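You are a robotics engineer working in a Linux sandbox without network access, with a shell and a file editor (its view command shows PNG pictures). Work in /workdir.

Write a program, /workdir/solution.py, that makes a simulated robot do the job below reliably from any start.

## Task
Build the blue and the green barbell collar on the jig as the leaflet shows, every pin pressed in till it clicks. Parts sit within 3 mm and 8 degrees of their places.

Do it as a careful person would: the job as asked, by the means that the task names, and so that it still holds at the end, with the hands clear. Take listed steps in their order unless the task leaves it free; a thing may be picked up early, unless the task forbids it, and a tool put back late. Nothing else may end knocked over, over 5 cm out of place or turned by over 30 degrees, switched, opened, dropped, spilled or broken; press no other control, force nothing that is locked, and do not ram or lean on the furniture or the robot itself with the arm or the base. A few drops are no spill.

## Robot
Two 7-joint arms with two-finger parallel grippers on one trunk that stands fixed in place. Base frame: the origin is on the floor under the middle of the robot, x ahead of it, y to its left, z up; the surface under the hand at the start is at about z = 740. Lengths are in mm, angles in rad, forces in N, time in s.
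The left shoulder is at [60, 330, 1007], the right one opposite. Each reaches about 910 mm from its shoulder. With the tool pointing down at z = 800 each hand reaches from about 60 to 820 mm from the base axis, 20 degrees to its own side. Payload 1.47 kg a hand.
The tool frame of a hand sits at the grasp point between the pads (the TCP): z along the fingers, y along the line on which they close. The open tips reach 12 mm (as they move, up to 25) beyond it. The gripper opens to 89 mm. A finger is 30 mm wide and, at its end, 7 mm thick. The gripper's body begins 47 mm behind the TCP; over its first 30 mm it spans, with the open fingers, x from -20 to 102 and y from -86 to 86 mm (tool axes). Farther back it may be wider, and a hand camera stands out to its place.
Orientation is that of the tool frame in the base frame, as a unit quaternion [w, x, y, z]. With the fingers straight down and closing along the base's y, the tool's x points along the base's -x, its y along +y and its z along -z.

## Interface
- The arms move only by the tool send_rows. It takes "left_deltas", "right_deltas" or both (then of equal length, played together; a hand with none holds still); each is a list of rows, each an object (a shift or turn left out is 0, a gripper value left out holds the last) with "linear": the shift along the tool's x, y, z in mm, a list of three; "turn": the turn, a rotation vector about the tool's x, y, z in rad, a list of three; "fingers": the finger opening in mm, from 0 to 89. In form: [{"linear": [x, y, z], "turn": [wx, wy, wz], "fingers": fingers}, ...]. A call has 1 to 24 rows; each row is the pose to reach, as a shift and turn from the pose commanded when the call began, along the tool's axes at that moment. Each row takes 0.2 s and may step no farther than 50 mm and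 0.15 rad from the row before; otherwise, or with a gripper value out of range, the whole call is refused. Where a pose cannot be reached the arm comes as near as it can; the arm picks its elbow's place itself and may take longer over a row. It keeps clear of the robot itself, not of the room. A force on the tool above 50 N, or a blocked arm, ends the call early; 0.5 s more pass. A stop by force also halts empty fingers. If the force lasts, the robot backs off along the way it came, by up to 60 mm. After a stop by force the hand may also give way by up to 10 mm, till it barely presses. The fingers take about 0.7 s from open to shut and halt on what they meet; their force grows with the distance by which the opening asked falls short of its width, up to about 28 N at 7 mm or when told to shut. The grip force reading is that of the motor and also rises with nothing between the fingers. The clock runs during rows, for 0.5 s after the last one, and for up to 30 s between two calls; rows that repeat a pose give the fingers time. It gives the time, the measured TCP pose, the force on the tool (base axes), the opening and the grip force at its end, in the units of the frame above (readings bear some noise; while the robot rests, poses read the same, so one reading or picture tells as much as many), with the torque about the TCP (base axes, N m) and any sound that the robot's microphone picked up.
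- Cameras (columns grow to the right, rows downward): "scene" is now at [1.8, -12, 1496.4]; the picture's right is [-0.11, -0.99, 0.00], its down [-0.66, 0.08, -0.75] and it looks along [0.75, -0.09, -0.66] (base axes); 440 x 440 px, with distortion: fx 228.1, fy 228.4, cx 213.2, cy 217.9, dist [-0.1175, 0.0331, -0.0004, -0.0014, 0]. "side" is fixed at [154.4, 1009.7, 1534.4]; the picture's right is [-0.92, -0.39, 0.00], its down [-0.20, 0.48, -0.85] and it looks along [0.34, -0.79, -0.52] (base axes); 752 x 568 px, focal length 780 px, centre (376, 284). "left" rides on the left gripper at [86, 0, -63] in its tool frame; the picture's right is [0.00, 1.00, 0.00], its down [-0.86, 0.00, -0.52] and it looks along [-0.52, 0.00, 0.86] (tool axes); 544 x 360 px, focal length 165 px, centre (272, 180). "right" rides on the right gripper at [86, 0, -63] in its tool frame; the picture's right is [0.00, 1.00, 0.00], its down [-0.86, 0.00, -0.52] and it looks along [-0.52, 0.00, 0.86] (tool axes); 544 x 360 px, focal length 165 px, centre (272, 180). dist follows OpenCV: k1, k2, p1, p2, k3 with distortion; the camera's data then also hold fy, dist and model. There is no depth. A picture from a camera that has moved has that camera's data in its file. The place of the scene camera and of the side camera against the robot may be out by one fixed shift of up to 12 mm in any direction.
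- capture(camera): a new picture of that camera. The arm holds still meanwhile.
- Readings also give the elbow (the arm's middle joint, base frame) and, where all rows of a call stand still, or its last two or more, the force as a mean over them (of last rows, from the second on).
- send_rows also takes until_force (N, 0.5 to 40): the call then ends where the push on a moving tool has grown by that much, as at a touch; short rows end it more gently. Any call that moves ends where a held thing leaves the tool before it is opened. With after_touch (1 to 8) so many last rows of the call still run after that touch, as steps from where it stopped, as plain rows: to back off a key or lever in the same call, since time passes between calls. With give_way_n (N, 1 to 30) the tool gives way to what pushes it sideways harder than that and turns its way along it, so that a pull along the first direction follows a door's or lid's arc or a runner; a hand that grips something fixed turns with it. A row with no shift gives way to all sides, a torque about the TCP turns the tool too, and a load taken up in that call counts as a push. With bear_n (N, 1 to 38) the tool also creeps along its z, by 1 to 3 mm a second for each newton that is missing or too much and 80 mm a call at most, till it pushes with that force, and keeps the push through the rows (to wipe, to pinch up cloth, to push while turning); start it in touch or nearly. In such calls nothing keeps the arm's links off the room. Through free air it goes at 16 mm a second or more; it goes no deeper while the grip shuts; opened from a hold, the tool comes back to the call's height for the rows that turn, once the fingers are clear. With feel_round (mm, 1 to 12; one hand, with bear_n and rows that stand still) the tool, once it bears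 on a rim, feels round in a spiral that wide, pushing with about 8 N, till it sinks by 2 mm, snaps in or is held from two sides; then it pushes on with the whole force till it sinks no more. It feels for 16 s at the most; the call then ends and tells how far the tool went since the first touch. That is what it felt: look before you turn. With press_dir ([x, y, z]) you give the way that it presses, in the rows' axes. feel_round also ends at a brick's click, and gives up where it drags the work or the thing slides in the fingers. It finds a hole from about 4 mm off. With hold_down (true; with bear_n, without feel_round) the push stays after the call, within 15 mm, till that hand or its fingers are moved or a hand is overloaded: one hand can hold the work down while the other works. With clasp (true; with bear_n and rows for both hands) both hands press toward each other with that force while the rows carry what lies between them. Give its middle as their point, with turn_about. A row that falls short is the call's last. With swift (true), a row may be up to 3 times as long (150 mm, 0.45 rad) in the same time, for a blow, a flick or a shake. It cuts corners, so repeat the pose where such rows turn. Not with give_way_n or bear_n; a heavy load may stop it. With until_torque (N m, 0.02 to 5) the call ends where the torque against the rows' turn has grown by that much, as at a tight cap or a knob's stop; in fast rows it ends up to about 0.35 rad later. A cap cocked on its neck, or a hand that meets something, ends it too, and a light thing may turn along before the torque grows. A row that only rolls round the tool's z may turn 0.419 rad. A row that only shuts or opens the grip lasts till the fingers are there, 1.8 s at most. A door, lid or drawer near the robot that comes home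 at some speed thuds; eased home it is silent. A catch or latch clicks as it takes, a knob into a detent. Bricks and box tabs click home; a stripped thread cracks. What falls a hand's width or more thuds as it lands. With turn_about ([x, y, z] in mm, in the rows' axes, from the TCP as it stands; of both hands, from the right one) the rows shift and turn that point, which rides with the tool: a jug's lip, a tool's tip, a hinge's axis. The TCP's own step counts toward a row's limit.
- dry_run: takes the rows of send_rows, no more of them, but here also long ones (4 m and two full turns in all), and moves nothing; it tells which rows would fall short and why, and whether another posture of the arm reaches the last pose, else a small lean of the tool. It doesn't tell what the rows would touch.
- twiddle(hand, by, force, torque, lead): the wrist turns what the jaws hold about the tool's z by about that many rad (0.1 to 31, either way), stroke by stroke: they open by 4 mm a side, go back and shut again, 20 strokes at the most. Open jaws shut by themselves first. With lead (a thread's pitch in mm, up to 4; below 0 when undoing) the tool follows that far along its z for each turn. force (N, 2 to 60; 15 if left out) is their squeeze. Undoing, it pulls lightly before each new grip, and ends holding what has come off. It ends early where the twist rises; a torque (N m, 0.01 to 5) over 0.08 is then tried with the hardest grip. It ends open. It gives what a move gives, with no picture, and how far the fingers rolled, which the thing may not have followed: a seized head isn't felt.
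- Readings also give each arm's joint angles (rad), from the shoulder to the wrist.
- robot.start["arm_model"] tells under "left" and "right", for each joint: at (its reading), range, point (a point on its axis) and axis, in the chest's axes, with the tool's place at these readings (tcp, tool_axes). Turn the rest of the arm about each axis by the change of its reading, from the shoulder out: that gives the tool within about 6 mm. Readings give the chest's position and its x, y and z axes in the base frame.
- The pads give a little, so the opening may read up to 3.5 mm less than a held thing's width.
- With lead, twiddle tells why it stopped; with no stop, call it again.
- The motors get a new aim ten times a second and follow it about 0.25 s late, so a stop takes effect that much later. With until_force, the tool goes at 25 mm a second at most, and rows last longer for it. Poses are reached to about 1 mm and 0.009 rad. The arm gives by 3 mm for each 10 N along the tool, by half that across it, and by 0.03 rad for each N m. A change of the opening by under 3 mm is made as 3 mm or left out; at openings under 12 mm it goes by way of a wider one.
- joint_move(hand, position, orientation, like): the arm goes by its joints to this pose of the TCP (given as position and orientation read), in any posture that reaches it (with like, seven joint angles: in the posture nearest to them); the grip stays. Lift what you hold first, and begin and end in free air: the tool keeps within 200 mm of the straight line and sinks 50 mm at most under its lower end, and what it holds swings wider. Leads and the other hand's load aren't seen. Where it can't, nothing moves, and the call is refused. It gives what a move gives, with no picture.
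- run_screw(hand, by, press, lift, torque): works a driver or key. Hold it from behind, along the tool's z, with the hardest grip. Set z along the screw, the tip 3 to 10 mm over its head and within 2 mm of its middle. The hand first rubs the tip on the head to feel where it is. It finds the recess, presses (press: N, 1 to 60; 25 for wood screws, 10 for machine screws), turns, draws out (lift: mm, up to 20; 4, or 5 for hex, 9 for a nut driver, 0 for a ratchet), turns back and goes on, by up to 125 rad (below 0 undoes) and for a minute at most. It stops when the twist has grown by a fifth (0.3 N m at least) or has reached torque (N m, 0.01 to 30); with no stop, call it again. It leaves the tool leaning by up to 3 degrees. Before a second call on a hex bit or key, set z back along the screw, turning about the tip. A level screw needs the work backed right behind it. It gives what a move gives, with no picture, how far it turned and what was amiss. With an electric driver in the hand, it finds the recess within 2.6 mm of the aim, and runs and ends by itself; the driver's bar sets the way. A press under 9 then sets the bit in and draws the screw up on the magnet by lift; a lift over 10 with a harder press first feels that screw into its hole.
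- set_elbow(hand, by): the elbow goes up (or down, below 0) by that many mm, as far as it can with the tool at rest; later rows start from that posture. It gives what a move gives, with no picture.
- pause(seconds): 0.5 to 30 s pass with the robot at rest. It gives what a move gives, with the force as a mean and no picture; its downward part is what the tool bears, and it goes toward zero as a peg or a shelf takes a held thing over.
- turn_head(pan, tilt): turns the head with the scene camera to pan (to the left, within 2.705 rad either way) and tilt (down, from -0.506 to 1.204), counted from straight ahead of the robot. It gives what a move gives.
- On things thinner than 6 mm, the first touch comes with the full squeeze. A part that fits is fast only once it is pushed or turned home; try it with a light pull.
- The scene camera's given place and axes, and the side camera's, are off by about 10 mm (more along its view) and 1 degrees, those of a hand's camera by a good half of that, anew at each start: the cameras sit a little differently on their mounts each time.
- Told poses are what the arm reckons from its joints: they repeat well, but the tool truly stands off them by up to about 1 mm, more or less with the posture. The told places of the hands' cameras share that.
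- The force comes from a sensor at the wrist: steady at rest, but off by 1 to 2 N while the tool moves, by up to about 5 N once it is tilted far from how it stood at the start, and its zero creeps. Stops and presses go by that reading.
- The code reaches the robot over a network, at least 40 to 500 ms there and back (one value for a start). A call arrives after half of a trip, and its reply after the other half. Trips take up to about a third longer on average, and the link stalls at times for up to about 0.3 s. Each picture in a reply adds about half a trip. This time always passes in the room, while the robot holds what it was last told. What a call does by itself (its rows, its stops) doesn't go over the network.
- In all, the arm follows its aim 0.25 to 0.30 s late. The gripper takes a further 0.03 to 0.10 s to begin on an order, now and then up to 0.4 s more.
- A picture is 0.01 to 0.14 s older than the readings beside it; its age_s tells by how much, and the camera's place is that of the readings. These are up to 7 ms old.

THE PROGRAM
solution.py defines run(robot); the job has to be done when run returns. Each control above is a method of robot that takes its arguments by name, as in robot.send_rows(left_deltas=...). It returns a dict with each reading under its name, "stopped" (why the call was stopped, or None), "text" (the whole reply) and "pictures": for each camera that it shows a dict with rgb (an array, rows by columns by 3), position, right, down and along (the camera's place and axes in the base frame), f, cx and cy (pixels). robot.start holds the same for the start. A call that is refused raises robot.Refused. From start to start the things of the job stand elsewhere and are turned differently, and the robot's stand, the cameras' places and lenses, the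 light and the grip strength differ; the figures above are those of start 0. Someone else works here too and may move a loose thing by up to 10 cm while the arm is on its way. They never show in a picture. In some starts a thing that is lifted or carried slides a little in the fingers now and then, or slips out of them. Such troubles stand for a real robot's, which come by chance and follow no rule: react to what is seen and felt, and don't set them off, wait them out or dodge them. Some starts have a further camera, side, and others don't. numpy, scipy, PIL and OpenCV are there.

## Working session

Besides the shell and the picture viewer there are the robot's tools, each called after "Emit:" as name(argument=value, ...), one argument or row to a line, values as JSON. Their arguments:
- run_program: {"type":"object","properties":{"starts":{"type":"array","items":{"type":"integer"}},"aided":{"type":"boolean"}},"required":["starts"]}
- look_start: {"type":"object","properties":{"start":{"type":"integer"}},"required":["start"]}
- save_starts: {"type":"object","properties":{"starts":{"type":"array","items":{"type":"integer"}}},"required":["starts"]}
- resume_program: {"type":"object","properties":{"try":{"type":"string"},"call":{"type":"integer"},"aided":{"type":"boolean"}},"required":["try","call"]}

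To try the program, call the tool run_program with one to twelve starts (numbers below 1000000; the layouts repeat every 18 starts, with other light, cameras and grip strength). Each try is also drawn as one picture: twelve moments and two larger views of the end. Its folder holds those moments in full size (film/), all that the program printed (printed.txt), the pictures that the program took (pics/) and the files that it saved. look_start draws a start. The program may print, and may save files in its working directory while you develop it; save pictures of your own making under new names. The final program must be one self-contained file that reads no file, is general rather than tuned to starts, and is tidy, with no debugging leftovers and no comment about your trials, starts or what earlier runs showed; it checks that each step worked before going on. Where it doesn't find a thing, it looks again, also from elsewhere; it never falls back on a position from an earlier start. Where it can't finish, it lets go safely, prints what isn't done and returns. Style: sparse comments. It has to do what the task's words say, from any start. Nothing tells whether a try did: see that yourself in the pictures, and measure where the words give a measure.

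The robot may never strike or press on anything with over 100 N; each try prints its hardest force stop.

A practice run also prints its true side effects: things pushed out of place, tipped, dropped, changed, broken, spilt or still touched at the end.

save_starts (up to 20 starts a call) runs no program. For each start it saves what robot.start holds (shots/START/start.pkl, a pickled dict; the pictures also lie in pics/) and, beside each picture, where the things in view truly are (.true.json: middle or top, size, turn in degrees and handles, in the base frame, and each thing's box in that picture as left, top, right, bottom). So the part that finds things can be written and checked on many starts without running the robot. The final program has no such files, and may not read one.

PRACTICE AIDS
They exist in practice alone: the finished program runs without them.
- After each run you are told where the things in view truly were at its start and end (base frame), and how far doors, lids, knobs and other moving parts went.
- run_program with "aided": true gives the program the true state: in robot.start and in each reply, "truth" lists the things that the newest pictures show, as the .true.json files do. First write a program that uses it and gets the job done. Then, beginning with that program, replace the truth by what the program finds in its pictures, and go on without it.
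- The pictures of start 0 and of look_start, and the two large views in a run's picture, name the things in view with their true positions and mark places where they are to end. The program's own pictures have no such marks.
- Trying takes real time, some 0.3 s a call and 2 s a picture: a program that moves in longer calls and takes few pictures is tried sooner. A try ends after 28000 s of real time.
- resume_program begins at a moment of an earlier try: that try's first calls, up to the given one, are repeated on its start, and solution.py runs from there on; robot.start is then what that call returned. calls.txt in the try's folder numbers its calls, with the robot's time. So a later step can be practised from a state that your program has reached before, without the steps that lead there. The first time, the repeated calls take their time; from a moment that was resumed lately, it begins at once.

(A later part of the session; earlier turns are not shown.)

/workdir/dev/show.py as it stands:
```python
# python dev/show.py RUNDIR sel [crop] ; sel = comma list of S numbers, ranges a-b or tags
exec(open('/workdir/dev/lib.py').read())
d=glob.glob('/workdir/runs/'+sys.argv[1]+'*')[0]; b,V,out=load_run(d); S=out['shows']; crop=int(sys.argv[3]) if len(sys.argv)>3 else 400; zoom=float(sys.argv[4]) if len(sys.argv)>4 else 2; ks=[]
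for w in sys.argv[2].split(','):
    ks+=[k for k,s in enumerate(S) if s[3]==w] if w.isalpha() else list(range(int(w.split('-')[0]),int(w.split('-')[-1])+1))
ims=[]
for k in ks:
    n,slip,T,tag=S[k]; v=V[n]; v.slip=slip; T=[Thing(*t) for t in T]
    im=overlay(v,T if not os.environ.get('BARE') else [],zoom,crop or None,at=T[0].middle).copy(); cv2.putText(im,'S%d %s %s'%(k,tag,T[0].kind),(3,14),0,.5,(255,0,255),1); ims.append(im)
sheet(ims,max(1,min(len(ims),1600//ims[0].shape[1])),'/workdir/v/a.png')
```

```bash
cd /workdir && grep -v '   >' runs/010_start4/log.txt | cut -c1-200 | tail -n +1 | head -90; grep '   >' runs/010_start4/log.txt | sed 's/^ *[0-9]* #[0-9]* *//' | sed 's/[0-9.-]\+/N/g' | sort | uniq -c | sort -rn | head -20
```

```text
  40 #23 mount left 0.91 [-8.1  3.6 -0.2] [574.5 -52.6 749.7]
  52 #30 touch left 7.4 [574.5 -52.6 749.7] [574.5  17.  794.3]
  52 #31 mount left 0.92 [-8.2  3.7  0.2] [574.4 -52.7 749.2]
 109 #71 mount right 0.92 [ 7.4 -1.9 -7.1] [575.2 -53.7 748.7]
 125 #79 touch right 7.2 [575.2 -53.7 748.7] [ 575.8 -124.1  793.7]
 126 #80 mount right 0.92 [ 7.4 -1.9 -7.1] [575.2 -53.7 748.6]
 151 #97 leaflet 0.76 1485 [ -0.5 122.1  -8.2] 0.08
 151 #97 patch blue [466.5 180.3 755.4] ('catch jaw', np.float64(1.0))
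 151 #97 patch blue [635.  302.3 755.4] ('lever jaw', np.float64(1.0))
 151 #97 patch blue [640.5 218.  755.4] ('hinge jaw', np.float64(1.0))
 151 #97 patch green [ 657.7 -133.1  755.4] ('hinge jaw', np.float64(1.0))
 151 #97 patch green [ 617.9 -232.5  755.4] ('catch jaw', np.float64(1.0))
 151 #97 patch green [ 464.5 -342.2  755.4] ('lever jaw', np.float64(1.0))
 151 #97 patch red [ 315.2 -355.2  755.4] ('lever', np.float64(1.0))
 151 #97 patch red [415.6 291.6 755.4] ('lever', np.float64(1.0))
 151 #97 PLAN blue hinge jaw left 0.2 True opening 29.98 lean 0.0 0.0
 175 #103 relocate hinge jaw 0.84 387 [638.3 220.  757.4] S0
 186 #111 grip hinge jaw short -0.2 gap 14.4 width 13.98 miss [-0.2 -0.4 -0.2] [-0.1  0.3  0.4]
 196 #117 inspect hinge jaw anchor 0.89 207 [ 1.1  0.  -0. ] held 0.84 249 [ 0.2 -0.1 -0.3] [0.9 0.2 0.1] S1
 205 #124 seat 1.72 [0.5 0.6 1.7] [ 0.1 -0.4  0.4] False
 210 #128 placed 0.85 347 [-0.4  0.2  1.2] [-0.   0.1  0.4] S2
 210 #128 PLAN green hinge jaw right 0.2 True opening 29.98 lean 0.0 0.0
 219 #133 relocate hinge jaw 0.89 367 [ 655.7 -130.8  757.4] S3
 233 #144 grip hinge jaw short 0.4 gap 14.4 width 13.98 miss [0.5 0.2 0.2] [ 0.  -0.2 -0.1]
 242 #149 inspect hinge jaw anchor 0.78 293 [-0.1 -1.  -0.2] held 0.84 235 [-3.3 -0.2 -0.1] [-0.5  0.1 -6.4] S4
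 254 #159 seat 1.63 [0.9 0.2 1.6] [ 0.4 -0.1  0.2] False
 259 #163 placed 0.9 341 [ 0.2 -0.4  1.1] [0.2 0.  0.3] S5
 259 #163 PLAN blue catch jaw left 0.2 True opening 29.98 lean 0.0 0.0
 274 #169 relocate catch jaw 0.9 385 [467.6 179.7 760. ] S6
 282 #175 grip catch jaw short 0.4 gap 14.4 width 13.98 miss [-0.3  0.   0.3] [-0.4  0.4  0.3]
 288 #180 inspect catch jaw anchor 0.77 698 [ 0.5  0.4 -1.2] held 0.87 233 [ 1.  -0.3 -0.8] [-0.2  0.6  0.4] S7
 300 #188 seat 1.57 [0.2 0.6 1.6] [-0.3  0.7  1. ] False
 304 #192 placed 0.87 354 [-0.6 -0.3  0.9] [-0.1  0.  -0.2] S8
 304 #192 PLAN green catch jaw right 0.2 True opening 29.98 lean 0.0 0.0
 314 #197 relocate catch jaw 0.91 368 [ 600.5 -238.1  760. ] S9
 328 #208 grip catch jaw short -0.7 gap 14.4 width 13.98 miss [-0.1  0.1  0.6] [ 0.3 -0.7  0.7]
 333 #213 inspect catch jaw anchor 0.77 1416 [ 0.5 -0.2 -0.5] held 0.84 224 [ 0.  -0.4  0.2] [-0.8  0.3 -1.3] S10
 347 #223 seat 1.76 [0.1 1.  1.8] [ 0.  -0.6  1. ] False
 351 #227 placed 0.85 322 [-0.2  0.   0.4] [ 0.1 -0.1 -0.4] S11
 351 #227 PLAN blue lever jaw left 0.71 True opening 29.98 lean 0.0 0.0
 366 #233 relocate lever jaw 0.91 350 [639.2 319.7 759.8] S12
 378 #243 grip lever jaw short 0.2 gap 14.4 width 13.98 miss [0.6 0.  0.3] [0.1 0.1 0.5]
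 388 #249 inspect lever jaw anchor 0.69 1395 [ 0.2  0.7 -1.5] held 0.90 192 [ 0.2  0.1 -0.5] [ 0.3 -0.4  0.3] S13
 402 #259 seat 1.11 [-0.   0.4  1.1] [-0.1  0.4  0.6] False
 407 #263 placed 0.84 339 [-0.1 -0.3  0.5] [-0.2 -0.1  0.1] S14
 407 #263 PLAN green lever jaw right 0.2 True opening 29.98 lean 0.0 0.0
 421 #269 relocate lever jaw 0.32 374 [ 467.4 -338.   759.8] S15
 421 #269 patch green [ 457.2 -434.2  755.4] ('lever jaw', np.float64(1.0))
 421 #269 SETBACK the lever jaw is no longer where it was
 424 #270 PLAN green lever jaw right 0.2 True opening 29.98 lean 0.0 0.0
 428 #273 relocate lever jaw 0.94 395 [ 457.  -427.5  759.8] S16
 438 #281 grip lever jaw short 0.1 gap 14.4 width 13.98 miss [-0.1  0.4  0.5] [-0.2  0.   0.3]
 451 #287 inspect lever jaw anchor 0.87 1086 [-0.2  0.3 -1.1] held 0.93 267 [ 2.9 -0.4  1.2] [ 0.  -0.1  4.4] S17
 464 #297 seat 0.77 [0.  0.1 0.8] [-1.8 -1.1  6.1] False
 469 #301 placed 0.89 378 [ 0.  -0.   0.5] [-0.1 -0.  -0.2] S18
 469 #301 PLAN blue lever right 4.14 True opening 25.1 lean 8.0 8.0
 475 #302 SETBACK the arm fell short
 476 #303 Traceback (most recent call last):
  File "solution.py", line 1471, in carry_out
    self.pick(plan, thing)
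    ~~~~~~~~~^^^^^^^^^^^^^
  File "solution.py", line 1324, in pick
    self.travel(arm, shift(lift * Z) @ thing.pose @ grip.tool, plan.opening, rest=2)
    ~~~~~~~~~~~^^^^^^^^^^^^^^^^^^^^^^^^^^^^^^^^^^^^^^^^^^^^^^^^^^^^^^^^^^^^^^^^^^^^^
  File "solution.py", line 1178, in travel
    raise Setback(stopped)
<run_path>.Setback: the arm fell short

During handling of the above exception, another exception occurred:

Traceback (most recent call last):
  File "solution.py", line 1525, in run
    try: _run(robot)
         ~~~~^^^^^^^
  File "solution.py", line 1497, in run
    Builder(robot).build()
    ~~~~~~~~~~~~~~~~~~~~^^
  File "solution.py", line 1491, in build
    self.carry_out(task)
    ~~~~~~~~~~~~~~^^^^^^
  File "solution.py", line 1482, in carry_out
    self.recover()
    ~~~~~~~~~~~~^^
  File "solution.py", line 1458, in recover
    arm.feel(40 * Z, 15)
    ~~~~~~~~^^^^^^^^^^^^
  File "solution.py", line 707, in feel
    raise Setback(stopped)
<run_path>.Setback: the arm fell short

    134 > right joints allow a turn about the tool's z of: [N, N]
    122 > left joints allow a turn about the tool's z of: [N, N]
      2 > right hand out of reach, approached as far as the arm can: row N (row N: the arm would meet the other arm; short by N mm and N rad) | right joints allow a turn about the tool's z of: [N, N]
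```

View /workdir/runs/010_start15/film.png

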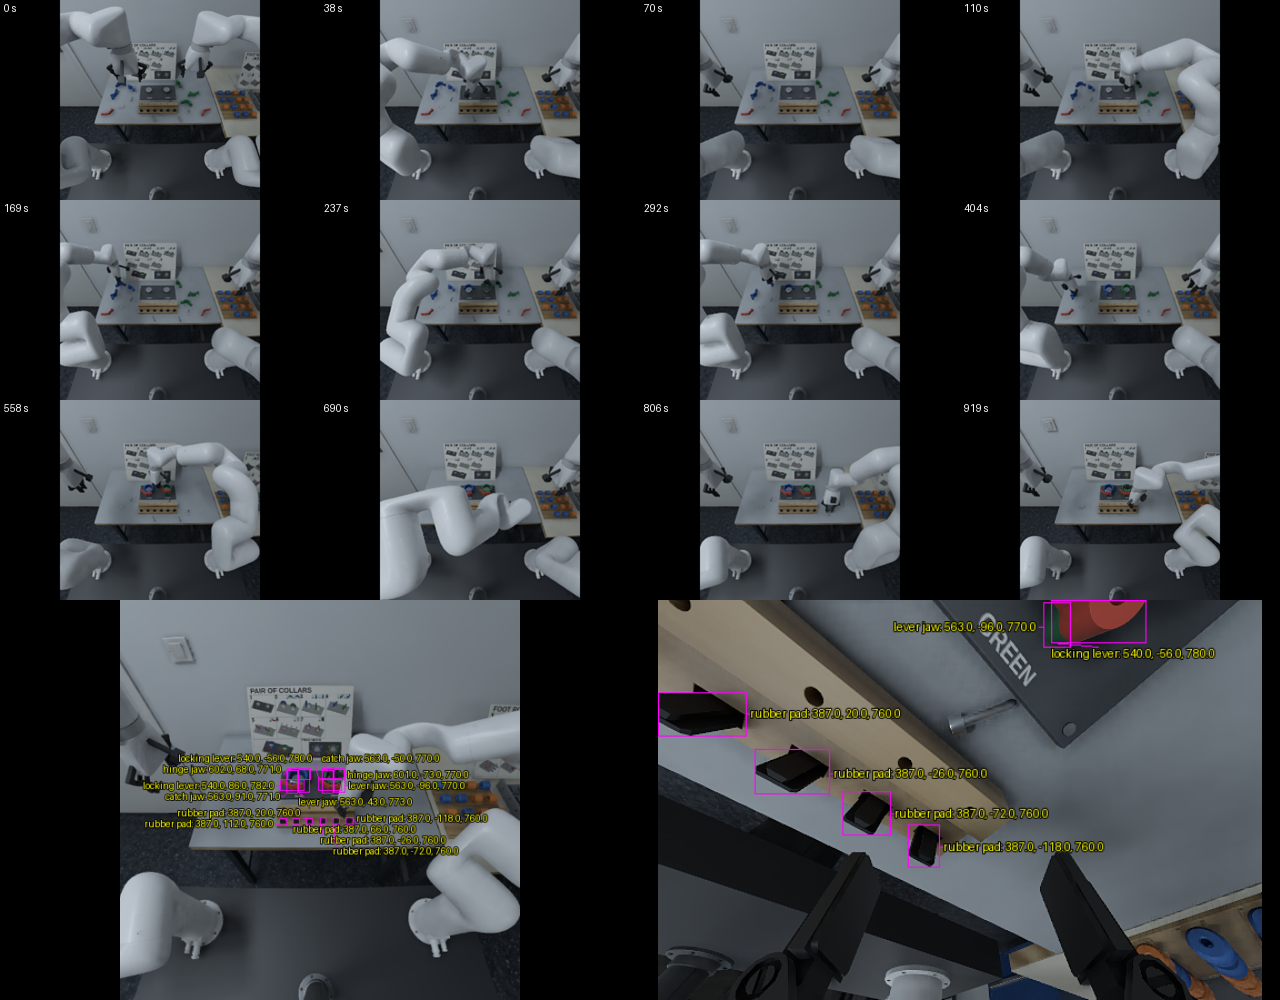

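```bash
cd /workdir && grep -v 'joints allow a turn about the tool.s z of: \[[-0-9., ]*\]$' runs/010_start15/log.txt | grep -v 'patch\|mount\|relocate\|grip .* jaw' | cut -c1-230 | head -100; grep '   >' runs/010_start15/log.txt | sed 's/^ *[0-9]* #[0-9]* *//' | sed 's/[0-9.-]\+/N/g' | sort | uniq -c | sort -rn | head -20
```

```text
  46 #27 touch left 9.3 [575.1  -3.7 749.3] [575.2  66.5 795.3]
 119 #76 touch right 7.8 [575.   -3.  748.9] [575.4 -72.2 793.8]
 145 #95 leaflet 0.8 1565 [-59.6 125.5  -8.2] -0.15
 145 #95 PLAN blue hinge jaw left 0.2 True opening 29.98 lean 0.0 0.0
 184 #114 inspect hinge jaw anchor 0.91 253 [ 0.1  0.5 -0.2] held 0.85 236 [ 0.3 -0.2 -0.4] [ 0.   0.1 -0.5] S1
 195 #123 seat 2.01 [0.4 0.1 2. ] [ 0.  -0.1  0.3] False
 195 #123 SETBACK it does not go down into its place
 199 #127 inspect hinge jaw anchor 0.92 254 [ 0.2  0.5 -0.4] held 0.86 235 [-0.1  0.1 -0. ] [ 0.2 -0.2 -0.2] S2
 209 #135 seat 2.0 [0.5 0.3 2. ] [-0.3  0.3  0.8] False
 214 #139 placed 0.86 365 [0.2 0.2 0.8] [0.2 0.2 0. ] S3
 214 #139 PLAN green hinge jaw left 0.2 True opening 29.98 lean 0.0 0.0
 239 #156 inspect hinge jaw anchor 0.74 291 [ 0.7 -0.4 -0. ] held 0.84 237 [ 0.5 -0.2 -0. ] [ 0.3 -0.1  0. ] S5
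 251 #166 seat 2.13 [0.6 0.2 2.1] [ 0.1 -0.2  0.3] False
 251 #166 SETBACK it does not go down into its place
 256 #170 inspect hinge jaw anchor 0.72 292 [ 0.6 -0.4 -0.3] held 0.84 237 [-0.1  0.1  0.1] [ 0.2 -0.5  0. ] S6
 266 #178 seat 1.57 [0.2 0.4 1.6] [ 0.6 -0.8  0.4] False
 271 #182 placed 0.82 358 [0.  0.2 0.6] [0.3 0.1 0.2] S7
 271 #182 PLAN blue catch jaw left 0.2 True opening 29.98 lean 0.0 0.0
 298 #201 inspect catch jaw anchor 0.82 736 [-0.4  0.1 -0.5] held 0.88 211 [ 1.2 -0.2 -1. ] [-0.6  0.4 -0. ] S9
 310 #210 seat 2.16 [0.2 0.6 2.2] [0.  0.2 1. ] False
 310 #210 SETBACK it does not go down into its place
 316 #215 inspect catch jaw anchor 0.79 742 [-0.5  0.2 -0.6] held 0.86 211 [ 0.1  0.  -0.1] [-0.1  0.2 -0. ] S10
 328 #224 seat 1.82 [0.1 0.4 1.8] [0.  0.6 0.6] False
 332 #228 placed 0.83 362 [-0.3 -0.4  0.7] [-0.   0.1 -0.4] S11
 332 #228 PLAN green catch jaw right 1.21 True opening 29.98 lean 0.0 0.0
 369 #249 inspect catch jaw anchor 0.83 1259 [ 0.3 -0.1 -0.8] held 0.87 215 [ 0.6 -0.4 -0.1] [-0.8  0.6 -0.6] S13
 382 #259 seat 1.44 [-0.2  0.4  1.4] [0.6 0.2 0.4] False
 386 #263 placed 0.87 328 [-0.4  0.4  0.4] [0.1 0.1 0.1] S14
 386 #263 PLAN blue lever jaw left 0.2 True opening 29.98 lean 0.0 0.0
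 411 #279 inspect lever jaw anchor 0.73 1592 [ 0.   0.2 -0.4] held 0.89 200 [-0.1  0.2 -0. ] [ 0.2 -0.2  1.4] S16
 424 #289 seat 1.88 [-0.1  0.5  1.9] [0.3 0.  0.9] False
 429 #293 placed 0.78 296 [0.3 0.  0.4] [-0.2 -0.1  0.2] S17
 429 #293 PLAN green lever jaw right 0.2 True opening 29.98 lean 0.0 0.0
 455 #312 inspect lever jaw anchor 0.80 1258 [ 0.4  0.1 -1.6] held 0.95 255 [-0.2 -0.4  0.5] [ 0.3 -0.1 -1.1] S19
 462 #317 SETBACK it met something on the way down
 467 #321 inspect lever jaw anchor 0.80 1260 [ 0.3  0.1 -1.3] held 0.94 256 [-0. -0.  0.] [-0.2 -0.3  0. ] S20
 480 #331 seat 0.36 [0.1 0.1 0.4] [-1.7 -0.5  4.8] False
 484 #335 placed 0.88 338 [ 0.2 -0.3  0.4] [-0.  -0.1 -0.4] S21
 484 #335 PLAN blue lever left 4.38 True opening 25.1 lean 8.0 8.0
 502 #348 grip lever short 0.2 gap 8.8 width 9.1 miss [-0.6 -0.7  0.4] [ 0.  -0.1  0.1]
 508 #353 inspect lever anchor 0.71 1383 [-0.1 -0.2 -1. ] held 0.86 324 [-0.7  0.1  1.6] [-0.   0.9 -0.2] S23
 521 #363 seat -0.6 [ 0.1  0.9 -0.6] [-3.9 -0.7  4.4] False
 525 #367 placed 0.77 325 [-0.9 -0.4  0.4] [-0.3  0.  -2.1] S24
 525 #367 PLAN green lever right 4.75 True opening 25.1 lean 8.0 8.0
 544 #381 grip lever short 1.0 gap 9.1 width 9.1 miss [-0.   0.5 -0.6] [ 0.7  0.6 -0.8]
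 556 #387 inspect lever anchor 0.70 1480 [-0.2  0.1 -1.2] held 0.84 312 [-0.2 -0.1  0.1] [-0.6 -0.2  0.2] S26
 568 #397 seat -0.5 [ 0.6 -0.1 -0.5] [-2.3 -1.1  3.5] False
 572 #401 placed 0.89 319 [-0.9 -0.5  0.6] [-0.4  0.1 -1.1] S27
 648 #452 glints [(0.79, array([ 319., -153.])), (0.78, array([325.,  19.])), (0.78, array([ 389., -221.])), (0.74, array([491., 199.])), (0.74, array([463., -85.])), (0.73, array([431., 261.])), (0.59, array([ 743., -157.])), (0.
 664 #460 pin [ 319.  -153.   744.5] [np.float64(0.81), np.float64(0.79), np.float64(0.68)] [ 323.5 -155.9  746. ] S28
 664 #460 PLAN blue left pin left 0.1 True opening 27.8 lean 24.0 60.0
 687 #474 grip pin short -2.7 gap 11.5 width 11.8 miss [ 0.1 -0.7 -2.5] [0.5 0.2 0.5]
 695 #479 inspect pin anchor 0.73 1238 [-0.5 -0.9 -0.4] held 0.78 63 [-0.5  0.2 -0.4] [-0.1 -0.4 -0.1] S29
 701 #484 start 1.15 [-0.1  0.4 21.1] [0.6 0.2 2.3]
 705 #488 started S30
 714 #495 touch [ 1.2  0.2 21.3] False
 719 #496    > left joints allow a turn about the tool's z of: [1.92, -5.411] | heard: snap
 719 #496 press [ 3.7 -0.2  0.4] [-6.2  2.2 25.1] False []
 720 #498 pressed S31
 728 #504 pin [325.   19.  744.5] [np.float64(0.78), np.float64(0.99), np.float64(0.55)] [328.7  22.7 746. ] S32
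 728 #504 PLAN blue right pin right 0.53 True opening 27.8 lean 24.0 60.0
 750 #518 grip pin short -2.3 gap 11.9 width 11.8 miss [ 0.7  0.3 -1.9] [ 0.8  0.9 -0.9]
 758 #523 inspect pin anchor 0.50 1231 [-0.2  0.4 -1.6] held 0.67 49 [-0.3 -0.3 -0.3] [ 0.1 -0.6  0. ] S33
 765 #528 start 0.72 [ 0.1 -0.2 20.7] [ 1.3  0.5 -0.8]
 769 #532 started S34
 778 #539 touch [ 1.  -0.1 21.6] False
 782 #540    > right joints allow a turn about the tool's z of: [4.363, -2.443] | heard: snap
 782 #540 press [ 2.8 -0.8  0.9] [-6.2 -6.2 20.9] False []
 783 #542 pressed S35
 794 #549 pin [ 389.  -221.   744.5] [np.float64(0.93), np.float64(0.68), np.float64(0.7)] [ 386.9 -223.7  746. ] S36
 794 #549 PLAN blue lever pin right 0.1 True opening 27.8 lean 24.0 60.0
 808 #559 grip pin short -1.8 gap 11.5 width 11.8 miss [-0.5 -0.3 -1.4] [ 0.6  0.6 -0.9]
 816 #564 inspect pin anchor 0.56 2008 [ 0.3  0.3 -1.2] held 0.58 45 [-0.6 -0.2 -0.6] [0.1 0.1 0. ] S37
 822 #569 start -0.24 [ 3.1  0.2 19.8] [ 0.7  0.9 -1.3]
 827 #573 started S38
 836 #579 touch [-0.3 -0.1  3. ] False
 838 #580 press [2.7 1.9 2.1] [-5.9 -5.  23.4] False []
 839 #582 pressed S39
 853 #591 pin [491.  199.  744.5] [np.float64(0.75), np.float64(0.73), np.float64(0.59)] [495.9 196.8 746. ] S40
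 853 #591 PLAN green left pin right 0.62 True opening 27.8 lean 47.0 37.0
 873 #603 grip pin short -2.2 gap 11.9 width 11.8 miss [-0.   0.8 -2.1] [-0.1  1.1 -0.8]
 883 #608 inspect pin anchor 0.68 1293 [-0.3  0.7 -1.6] held 0.75 101 [ 0.4 -0.4  0.6] [ 0.3  0.3 -0.1] S41
 889 #613 start 1.51 [ 0.1 -0.2 21.5] [1.2 0.8 0.4]
 893 #617 started S42
 899 #621 touch [ 0.4  0.6 20.6] False
 903 #622    > right joints allow a turn about the tool's z of: [1.396, -5.76] | heard: snap
 903 #622 press [2.2 2.6 0.7] [-3.9 -2.3 20.8] False []
 904 #624 pressed S43
 919 #631 pin [463.  -85.  744.5] [np.float64(0.55), np.float64(0.74), np.float64(0.53)] [463.2 -83.1 746. ] S44
 919 #631 Traceback (most recent call last):
  File "solution.py", line 1525, in run
    try: _run(robot)
         ~~~~^^^^^^^
  File "solution.py", line 1497, in run
    Builder(robot).build()
    ~~~~~~~~~~~~~~~~~~~~^^
  File "solution.py", line 1491, in build
    self.carry_out(task)
    ~~~~~~~~~~~~~~^^^^^^
  File "solution.py", line 1469, in carry_out
    274 > left joints allow a turn about the tool's z of: [N, N]
    262 > right joints allow a turn about the tool's z of: [N, N]
      2 > right joints allow a turn about the tool's z of: [N, N] | heard: snap
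      1 > left joints allow a turn about the tool's z of: [N, N] | heard: snap
```

```bash
cd /workdir && cat start0/pics/000_scene.json | head -c 1500; ls start0/pics; cat shots/0/pics/*scene*.true.json | head -c 2500
```

```text
{"position": [1.8, -12.0, 1496.4], "right": [-0.114, -0.9935, 0.0], "down": [-0.6564, 0.0753, -0.7506], "along": [0.7458, -0.0856, -0.6607], "f": 228.1, "cx": 213.2, "cy": 217.9, "fy": 228.4, "dist": [-0.1175, 0.0331, -0.0004, -0.0014, 0], "model": "radial", "age_s": 0.036}000_left.json
000_left.png
000_right.json
000_right.png
000_scene.json
000_scene.png
000_side.json
000_side.png
{"time_s": 0.0, "things": [{"name": "hinge jaw", "centre": [818.0, 207.0, 760.0], "size": [89.0, 26.0, 40.0], "yaw": 21.0, "tilt": 0, "foot_top_z": [740.0, 780.0], "box": [141, 221, 150, 237]}, {"name": "catch jaw", "centre": [693.0, 207.0, 760.0], "size": [42.0, 84.0, 40.0], "yaw": -18.0, "tilt": 0, "foot_top_z": [740.0, 780.0], "box": [130, 243, 152, 254]}, {"name": "lever jaw", "centre": [698.0, 326.0, 760.0], "size": [42.0, 84.0, 40.0], "yaw": 49.0, "tilt": 0, "foot_top_z": [740.0, 780.0], "box": [107, 246, 124, 254]}, {"name": "locking lever", "centre": [558.0, 187.0, 750.0], "size": [86.0, 42.0, 20.0], "yaw": -180.0, "tilt": 0, "foot_top_z": [740.0, 760.0], "box": [137, 264, 150, 286]}, {"name": "rubber pad", "centre": [487.0, 112.0, 760.0], "size": [8.0, 20.0, 40.0], "yaw": 0.0, "tilt": 0, "foot_top_z": [740.0, 780.0], "box": [158, 284, 165, 290]}, {"name": "rubber pad", "centre": [487.0, 66.0, 760.0], "size": [8.0, 20.0, 40.0], "yaw": 0.0, "tilt": 0, "foot_top_z": [740.0, 780.0], "box": [171, 283, 178, 288]}, {"name": "rubber pad", "centre": [487.0, 20.0, 760.0], "size": [8.0, 20.0, 40.0], "yaw": 0.0, "tilt": 0, "foot_top_z": [740.0, 780.0], "box": [183, 281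, 189, 288]}, {"name": "hinge jaw", "centre": [642.0, -250.0, 760.0], "size": [89.0, 26.0, 40.0], "yaw": -105.0, "tilt": 0, "foot_top_z": [740.0, 780.0], "box": [237, 242, 258, 254]}, {"name": "catch jaw", "centre": [804.0, -348.0, 760.0], "size": [42.0, 84.0, 40.0], "yaw": 36.0, "tilt": 0, "foot_top_z": [740.0, 780.0]}, {"name": "lever jaw", "centre": [535.0, -384.0, 760.0], "size": [42.0, 84.0, 40.0], "yaw": 61.0, "tilt": 0, "foot_top_z": [740.0, 780.0], "box": [280, 257, 293, 272]}, {"name": "locking lever", "centre": [452.0, -265.0, 750.0], "size": [86.0, 42.0, 20.0], "yaw": -88.0, "tilt": 0, "foot_top_z": [740.0, 760.0], "box": [251, 282, 276, 293]}, {"name": "rubber pad", "centre": [487.0, -26.0, 760.0], "size": [8.0, 20.0, 40.0], "yaw": 0.0, "tilt": 0, "foot_top_z": [740.0, 780.0], "box": [196, 280, 201, 286]}, {"name": "rubber pad", "centre": [487.0, -72.0, 760.0], "size": [8.0, 20.0, 40.0], "yaw": 0.0, "tilt": 0, "foot_top_z": [740.0, 780.0], "box": [209, 279, 214, 285]}, {"name": "rubber pad", "centre": [487.0, -118.0, 760.0], "size": [8.0, 20.0, 40.0], "yaw": 0.0, "tilt": 0, "foot_top_z": [740.0, 780.0], "box": [221, 278, 226, 284]}, {"name": "hinge pin", "centre": [819.0, 336.0, 745.0], "size": [12.0, 12.0, 42.0], "yaw": -69.0, "tilt": 84, "foot_top_z": [737.0, 753.0]}, {"name": "hin
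```

```bash
cd /workdir && BARE=1 python dev/show.py 010_start15 29-31,33-35,37-39 520 3
```

```text
(no output)
```

View /workdir/v/a.png

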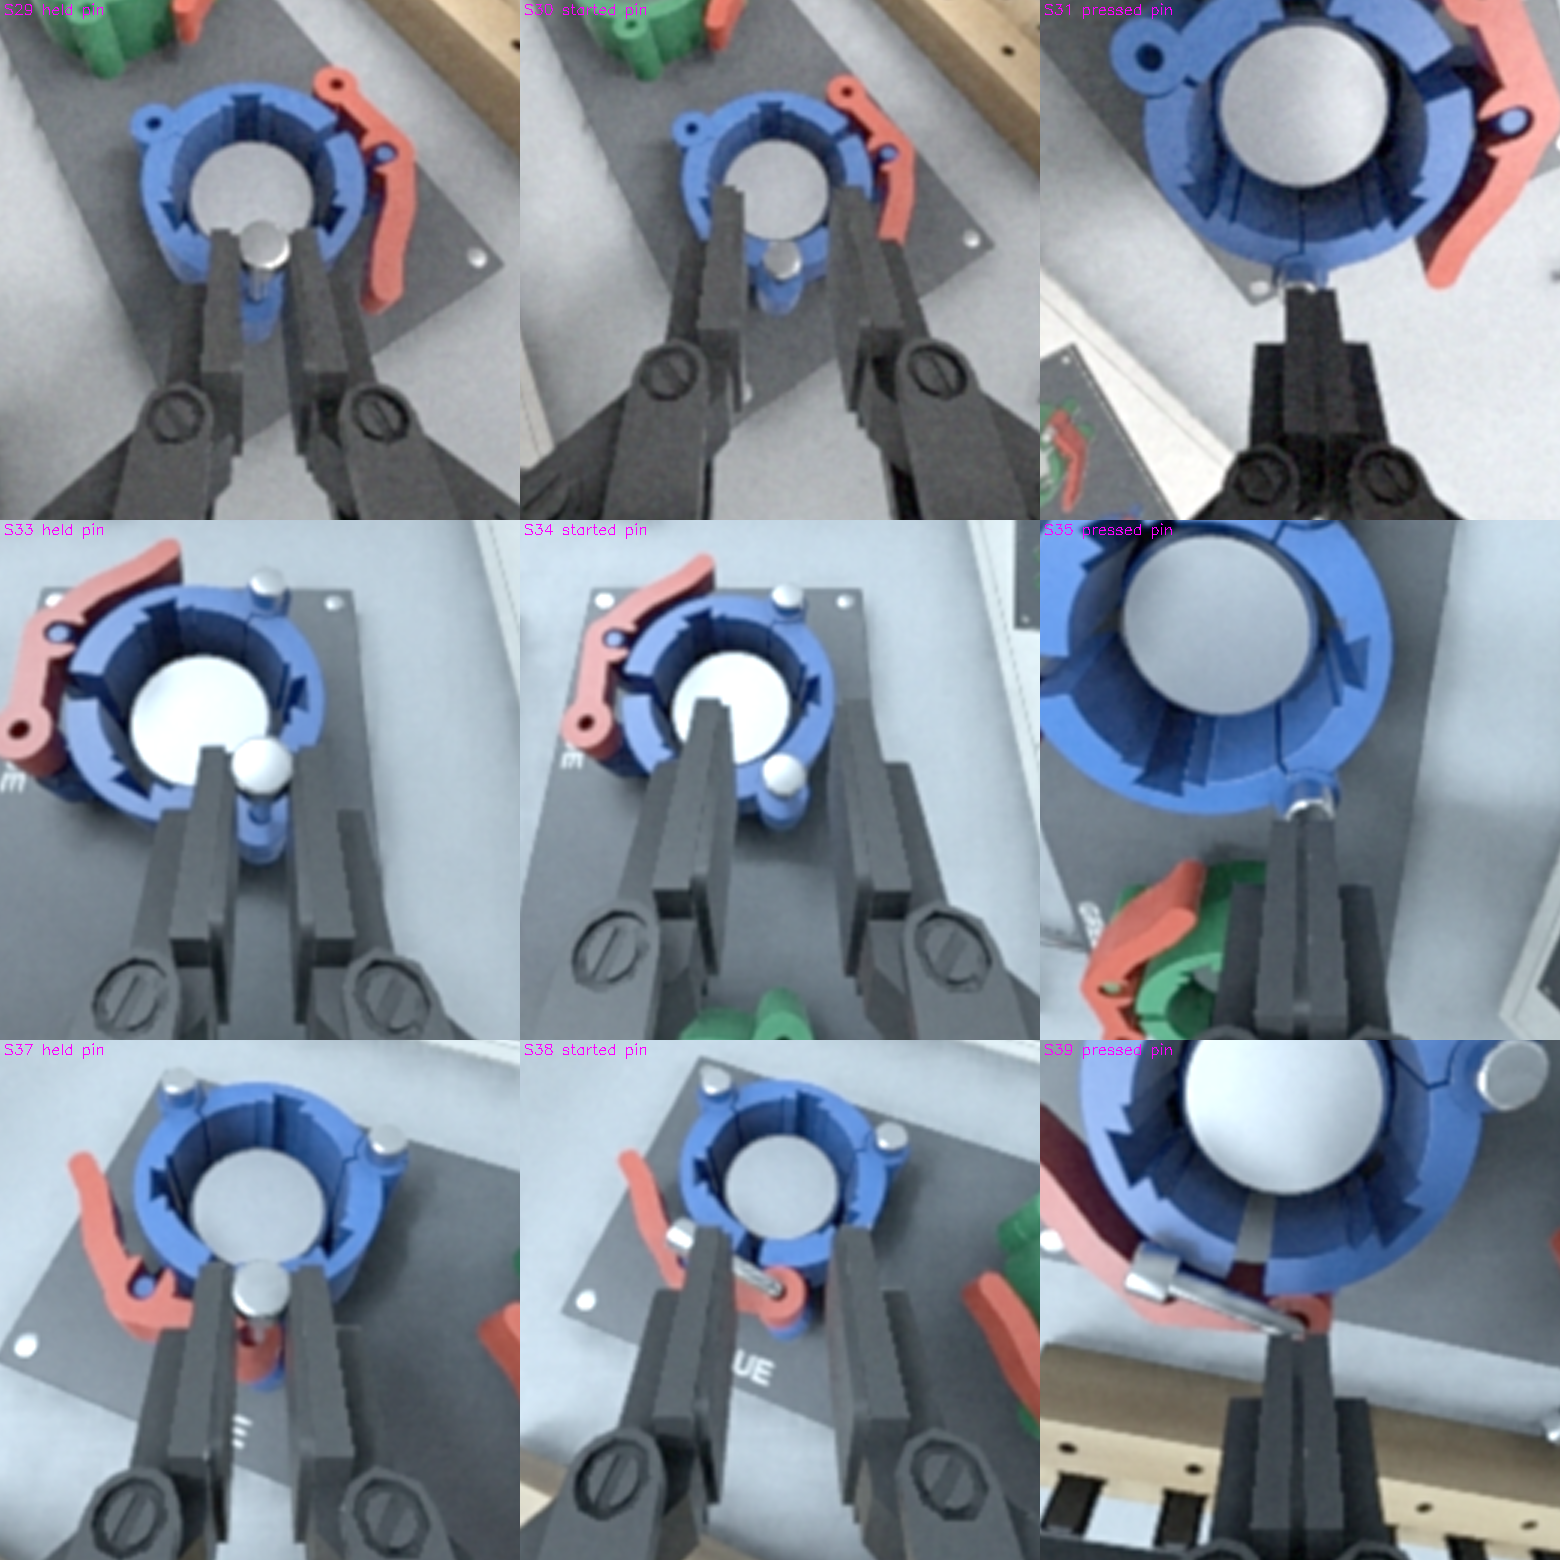

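```bash
cd /workdir && sed -n '490,500p' runs/010_start15/calls.txt | cut -c1-200; head -3 runs/010_start15/calls.txt | cut -c1-200; cat dev/base.py | head -50
```

```text
490 708.6 s send_rows
491 709.7 s send_rows
492 710.7 s send_rows
493 711.8 s send_rows
494 712.8 s send_rows
495 714.2 s send_rows
496 718.6 s send_rows
497 719.7 s send_rows
498 719.8 s capture
499 722.0 s send_rows
500 723.2 s send_rows
1 2.7 s joint_move
2 5.0 s joint_move
3 8.3 s send_rows
import numpy as np, pickle, time
from scipy.spatial.transform import Rotation as Rot
def qR(q): return Rot.from_quat([q[1],q[2],q[3],q[0]]).as_matrix()
def rv(v): return Rot.from_rotvec(v).as_matrix()
DOWN=np.diag([-1.,1,-1])
CAM=np.array([86,0,-63.])
def Rz(a): return rv([0,0,a])
def Ry(a): return rv([0,a,0])
def Rx(a): return rv([a,0,0])
class Bot:
    def __init__(s,robot):
        s.r=robot; s.last=robot.start; s.shots=[]; s.log=[]
        s.cmd={h:s.pose(h) for h in ('left','right')}
    def pose(s,h): return np.array(s.last[h+'_position'],float),qR(s.last[h+'_orientation'])
    def go(s,h,p=None,R=None,f=None,step=45,ang=0.14,hold=0,say=False,**kw):
        p0,R0=s.cmd[h]
        p=p0 if p is None else np.array(p,float)
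        if R is None: R=R0
        while True:
            p0,R0=s.cmd[h]
            d=R0.T@(p-p0); w=Rot.from_matrix(R0.T@R).as_rotvec()
            n=max(1,int(np.ceil(max(np.linalg.norm(d)/step,np.linalg.norm(w)/ang))))
            rows=[]
            m=min(n,24-hold)
            for i in list(range(1,m+1))+[m]*hold:
                r={'linear':(d*i/n).tolist(),'turn':(w*i/n).tolist()}
                if f is not None: r['fingers']=f
                rows.append(r)
            s.last=s.r.send_rows(**{h+'_deltas':rows},**kw)
            s.cmd[h]=(p0+R0@d*m/n,R0@rv(w*m/n))
            pm,Rm=s.pose(h)
            s.log.append((h,s.cmd[h],kw,{k:v for k,v in s.last.items() if k not in('pictures','truth')}))
            if say: print(h,'cmd',np.round(s.cmd[h][0],1),'err',np.round(pm-s.cmd[h][0],1),np.round(Rot.from_matrix(Rm@s.cmd[h][1].T).as_rotvec()*1000),'F',s.last[h+'_force'],'gap',s.last[h+'_finger_gap'],s.last[h+'_grip_force'],s.last['clock'])
            if s.last['stopped']:
                print('STOP',s.last['stopped']); s.cmd[h]=s.pose(h); break
            if np.linalg.norm(pm-s.cmd[h][0])>20: print('SHORT'); s.cmd[h]=s.pose(h); break
            if n==m: break
        return s.last
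    def cap(s,c,tag=''):
        r=s.r.capture(camera=c)
        s.shots.append((tag,c,{**s.last,**r})); return r
    def save(s,n='shots.pkl'): pickle.dump(s.shots,open(n,'wb')); pickle.dump(s.log,open('log.pkl','wb'))
```

```bash
cd /workdir && mkdir -p bak && cp -r src bak/src_010 && cat > dev/x1.py <<'E'
import numpy as np
from scipy.spatial.transform import Rotation as Rot
np.set_printoptions(suppress=True, linewidth=200, precision=2)
def run(robot):
    f=open('log.txt','w'); r=robot.start; print(list(r),file=f); h='left'
    def R(r): q=r[h+'_orientation']; return Rot.from_quat([*q[1:],q[0]]).as_matrix()
    p0=np.array(r[h+'_position']); R0=R(r); print(r[h+'_joint angles'],r[h+'_force'],p0,R0,file=f)
    cmd=np.zeros(3)
    for k in range(40):
        p=np.array(r[h+'_position'])-p0
        d=np.array([-.7*p[0],-.7*p[1],-1.5 if k else -4]); cmd+=d
        r=robot.send_rows(left_deltas=[{'linear':(R0.T@d).tolist()}]*3)
        print(k,cmd,np.array(r[h+'_position'])-p0,Rot.from_matrix(R(r)@R0.T).as_rotvec()*1000,np.array(r[h+'_force']),np.array(r[h+'_wrist_torque']),r.get('heard'),r['stopped'],file=f)
        if r[h+'_force'][2]>40 or r['stopped']: break
    print(r['text'],file=f)
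    r=robot.send_rows(left_deltas=[{'linear':[0,0,-40]}]*2)
    robot.capture(camera='left')
E
cp dev/x1.py solution.py
```

```text
(no output)
```

Emit:
resume_program(
  try="010_start15",
  call=494,
)

```text
start 15: the program ran to its end; ended at 758 s after 37 calls; force stops 0; side effects: none; picture: runs/011_start15/film.png
truly, at the start (base frame, mm): hinge jaw middle [645.0, 310.0, 760.0], turned -80.0 degrees; catch jaw middle [598.0, 211.0, 760.0], turned 114.0 degrees; lever jaw middle [539.0, 339.0, 760.0], turned -95.0 degrees; locking lever middle [383.0, 360.0, 750.0], turned -42.0 degrees; rubber pad middle [387.0, 112.0, 760.0], turned 0.0 degrees; rubber pad middle [387.0, 66.0, 760.0], turned 0.0 degrees; rubber pad middle [387.0, 20.0, 760.0], turned 0.0 degrees; hinge jaw middle [456.0, -215.0, 760.0], turned -110.0 degrees; catch jaw middle [639.0, -176.0, 760.0], turned 91.0 degrees; lever jaw middle [537.0, -279.0, 760.0], turned -156.0 degrees; locking lever middle [380.0, -345.0, 750.0], turned 144.0 degrees; rubber pad middle [387.0, -26.0, 760.0], turned 0.0 degrees; rubber pad middle [387.0, -72.0, 760.0], turned 0.0 degrees; rubber pad middle [387.0, -118.0, 760.0], turned 0.0 degrees; hinge pin middle [335.0, 26.0, 745.0], turned 24.0 degrees; hinge pin middle [504.0, 198.0, 745.0], turned 57.0 degrees
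truly, at the end (base frame, mm): hinge jaw middle [600.0, 67.0, 770.0], turned -90.0 degrees; catch jaw middle [562.0, 91.0, 770.0], turned -90.0 degrees; lever jaw middle [563.0, 44.0, 770.0], turned -90.0 degrees; locking lever middle [538.0, 85.0, 780.0], turned -94.0 degrees; rubber pad middle [387.0, 112.0, 760.0], turned 0.0 degrees; rubber pad middle [387.0, 66.0, 760.0], turned 0.0 degrees; rubber pad middle [387.0, 20.0, 760.0], turned 0.0 degrees; hinge jaw middle [601.0, -73.0, 770.0], turned -90.0 degrees; catch jaw middle [563.0, -49.0, 770.0], turned -90.0 degrees; lever jaw middle [563.0, -96.0, 770.0], turned -90.0 degrees; locking lever middle [540.0, -56.0, 780.0], turned -93.0 degrees; rubber pad middle [387.0, -26.0, 760.0], turned 0.0 degrees; rubber pad middle [387.0, -72.0, 760.0], turned 0.0 degrees; rubber pad middle [387.0, -118.0, 760.0], turned 0.0 degrees; hinge pin middle [335.0, 26.0, 745.0], turned 24.0 degrees; hinge pin middle [504.0, 198.0, 745.0], turned 57.0 degrees
```

```bash
cd /workdir && cut -c1-220 runs/011_start15/log.txt | head -70
```

```text
['stopped', 'text', 'clock', 'left_position', 'left_orientation', 'left_force', 'left_wrist_torque', 'left_finger_gap', 'left_grip_force', 'left_joint angles', 'left_elbow', 'right_position', 'right_orientation', 'right_
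[1.107, 0.705, -0.888, 1.677, 0.609, 1.068, -2.068] [-0.1, 0.2, -0.1] [596.4 103.5 849.8] [[-0.5  -0.87 -0.  ]
 [-0.87  0.5   0.  ]
 [-0.    0.01 -1.  ]]
0 [ 0.  0. -4.] [ 0.1 -0.3 -3.5] [0. 0. 0.] [-0.2  0.1 -0.3] [-0.03 -0.01  0.  ] None None
1 [-0.07  0.21 -5.5 ] [ 0.2  0.6 -4.7] [-1.    1.73  0.01] [0.2 0.3 1.7] [-0.09  0.01  0.  ] None None
2 [-0.21 -0.21 -7.  ] [ 0.6 -0.7 -5.7] [0. 0. 0.] [0.3 0.  3. ] [0.01 0.08 0.01] None None
3 [-0.63  0.28 -8.5 ] [ 0.   0.2 -5.9] [-1.74 -1.   -1.  ] [ 0.3 -0.5  4.7] [-0.01  0.03  0.  ] None None
4 [ -0.63   0.14 -10.  ] [ 0.   0.  -6.3] [-0.73 -2.73 -0.  ] [0.2 0.  6.1] [-0.02  0.01  0.  ] None None
5 [ -0.63   0.14 -11.5 ] [ 0.4 -0.3 -6.9] [-0.73 -2.73 -0.  ] [ 0.  -0.2  7.5] [0.05 0.06 0.  ] None None
6 [ -0.91   0.35 -13.  ] [  0.    0.2 -10.3] [-4.19 -4.74 -1.  ] [ 0.6 -0.6  4.3] [-0.03  0.04  0.02] None None
7 [ -0.91   0.21 -14.5 ] [ -0.1  -0.1 -11.7] [-5.92 -5.74 -1.  ] [ 0.3 -0.8  4.9] [-0.01  0.02  0.01] None None
8 [ -0.84   0.28 -16.  ] [  0.   -0.3 -12.5] [-4.19 -4.74 -1.  ] [ 0.3 -0.6  5. ] [-0.03  0.07  0.01] None None
9 [ -0.84   0.49 -17.5 ] [  0.5   0.3 -12.8] [-5.92 -5.74 -1.  ] [-0.3 -0.6  7.5] [-0.05  0.09  0.  ] None None
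10 [ -1.19   0.28 -19.  ] [  0.2  -0.2 -13.2] [-6.65 -8.47 -1.  ] [-0.2 -0.9  9. ] [-0.03  0.1   0.01] None None
11 [ -1.33   0.42 -20.5 ] [  0.4  -0.2 -13.5] [-6.66 -8.47 -2.74] [-0.5 -1.2 10.7] [0.   0.08 0.01] None None
12 [ -1.61   0.56 -22.  ] [  0.6  -0.1 -13.6] [-8.39 -9.47 -2.73] [-0.8 -1.  12.1] [-0.03  0.11  0.01] None None
13 [ -2.03   0.63 -23.5 ] [  0.6   0.  -14.2] [ -7.38 -11.2   -1.01] [-0.7 -1.1 14.4] [0.   0.09 0.  ] None None
14 [ -2.45   0.63 -25.  ] [  0.8   0.  -14.5] [ -7.38 -11.2   -1.01] [-1.1 -0.9 16.1] [0.   0.14 0.01] None None
15 [ -3.01   0.63 -26.5 ] [  0.5  -0.1 -14.7] [ -9.11 -12.2   -1.01] [-0.8 -0.8 17.6] [0.01 0.11 0.01] None None
16 [ -3.36   0.7  -28.  ] [  0.5  -0.2 -14.7] [ -9.84 -14.94  -1.01] [-1.2 -0.7 18.8] [0.03 0.13 0.  ] None None
17 [ -3.71   0.84 -29.5 ] [  0.4  -0.3 -15.1] [ -8.84 -16.67  -1.02] [-1.2 -0.4 21.5] [0.03 0.15 0.01] None None
18 [ -3.99   1.05 -31.  ] [  0.7  -0.4 -15.2] [ -8.84 -16.67  -1.02] [-1.7 -0.1 23.2] [0.02 0.16 0.  ] None None
19 [ -4.48   1.33 -32.5 ] [ -0.5   0.2 -22.7] [ -8.11 -13.93  -1.01] [ 1.6 -1.6 13.6] [0.   0.03 0.01] None None
20 [ -4.13   1.19 -34.  ] [ -0.8  -0.2 -23.7] [ -8.11 -13.93  -1.01] [ 1.3 -1.1 14.4] [-0.05 -0.01  0.  ] None None
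21 [ -3.57   1.33 -35.5 ] [ -0.4  -0.3 -26. ] [ -9.11 -12.2   -1.01] [ 0.3 -0.7 14.5] [-0.05  0.07  0.01] snap None
22 [ -3.29   1.54 -37.  ] [ -0.2   0.  -26.7] [-10.12 -10.47  -2.73] [-0.5 -1.3 15.4] [-0.06  0.08  0.  ] None None
23 [ -3.15   1.54 -38.5 ] [  0.    0.  -26.7] [-10.12 -10.47  -2.73] [-1.4 -1.1 17. ] [-0.06  0.1   0.  ] None None
24 [ -3.15   1.54 -40.  ] [  0.    0.  -26.8] [-10.84 -13.21  -1.  ] [-0.9 -1.2 19.6] [-0.05  0.14 -0.01] None None
25 [ -3.15   1.54 -41.5 ] [  0.2  -0.1 -26.8] [-10.84 -13.21  -1.  ] [-1.4 -1.  21.1] [-0.04  0.16 -0.01] None None
26 [ -3.29   1.61 -43.  ] [  0.8   0.  -27.1] [-12.57 -14.21  -1.  ] [-2.6 -0.1 24.1] [-0.07  0.18 -0.01] None None
27 [ -3.85   1.61 -44.5 ] [  0.9  -0.1 -27.1] [ -9.84 -14.94  -1.01] [-2.8  0.5 25.9] [ 0.01  0.21 -0.05] None None
28 [ -4.48   1.68 -46.  ] [  0.8   0.  -27.1] [-13.31 -16.94  -2.74] [-2.6 -0.2 28.7] [-0.05  0.17 -0.05] None None
29 [ -5.04   1.68 -47.5 ] [  0.9  -0.1 -27.1] [-12.3  -18.67  -2.74] [-3.3  1.  30.5] [-0.03  0.23 -0.06] None None
30 [ -5.67   1.75 -49.  ] [  0.8   0.1 -27.2] [-13.03 -21.41  -2.75] [-2.7 -0.5 32.7] [-0.02  0.19 -0.03] None None
31 [ -6.23   1.68 -50.5 ] [  0.7   0.  -27.2] [-13.76 -24.14  -2.75] [-2.   0.5 33.9] [ 0.    0.18 -0.07] None None
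32 [ -6.72   1.68 -52.  ] [  0.8   0.  -27.2] [-14.76 -22.41  -2.75] [-3.6  1.1 37.4] [-0.01  0.24 -0.09] None None
33 [ -7.28   1.68 -53.5 ] [  0.7   0.1 -27.2] [-17.22 -26.14  -2.75] [-2.5  0.  38.5] [-0.02  0.22 -0.07] None None
34 [ -7.77   1.61 -55.  ] [  0.8   0.  -27.2] [-14.49 -26.87  -2.76] [-3.5  1.3 40.5] [-0.02  0.24 -0.11] None None
clock: 756.4
left_position: [597.2, 103.5, 822.6]
left_orientation: [0.007, -0.5, 0.866, -0.01]
left_force: [-3.5, 1.3, 40.5]
left_mean force: [-3.56, 1.29, 40.35]
left_wrist_torque: [-0.02, 0.24, -0.11]
left_finger_gap: 0.0
left_grip_force: 21.7
left_joint angles: [1.101, 0.733, -0.86, 1.724, 0.663, 0.974, -2.107]
left_elbow: [196.0, 151.1, 1202.0]
right_position: [377.9, -410.5, 1020.3]
right_orientation: [0.001, 0.644, 0.765, 0.003]
right_force: [0.6, 0.8, -1.0]
right_mean force: [0.71, 0.9, -1.06]
right_wrist_torque: [-0.12, 0.1, 0.0]
right_finger_gap: 88.9
right_grip_force: 0.1
right_joint angles: [0.529, -0.651, -0.604, 2.353, -0.358, 1.358, -1.641]
right_elbow: [-49.0, -428.0, 1265.9]
left joints allow a turn about the tool's z of: [1.92, -5.411]
chest position: [-0.9, -0.1, 1007.2]
chest axes: [[1.0, 0.0, 0.0009], [0.0, 1.0, 0.0001], [-0.0009, -0.0001, 1.0]]
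head pan, tilt: [-0.002, 0.963]
```

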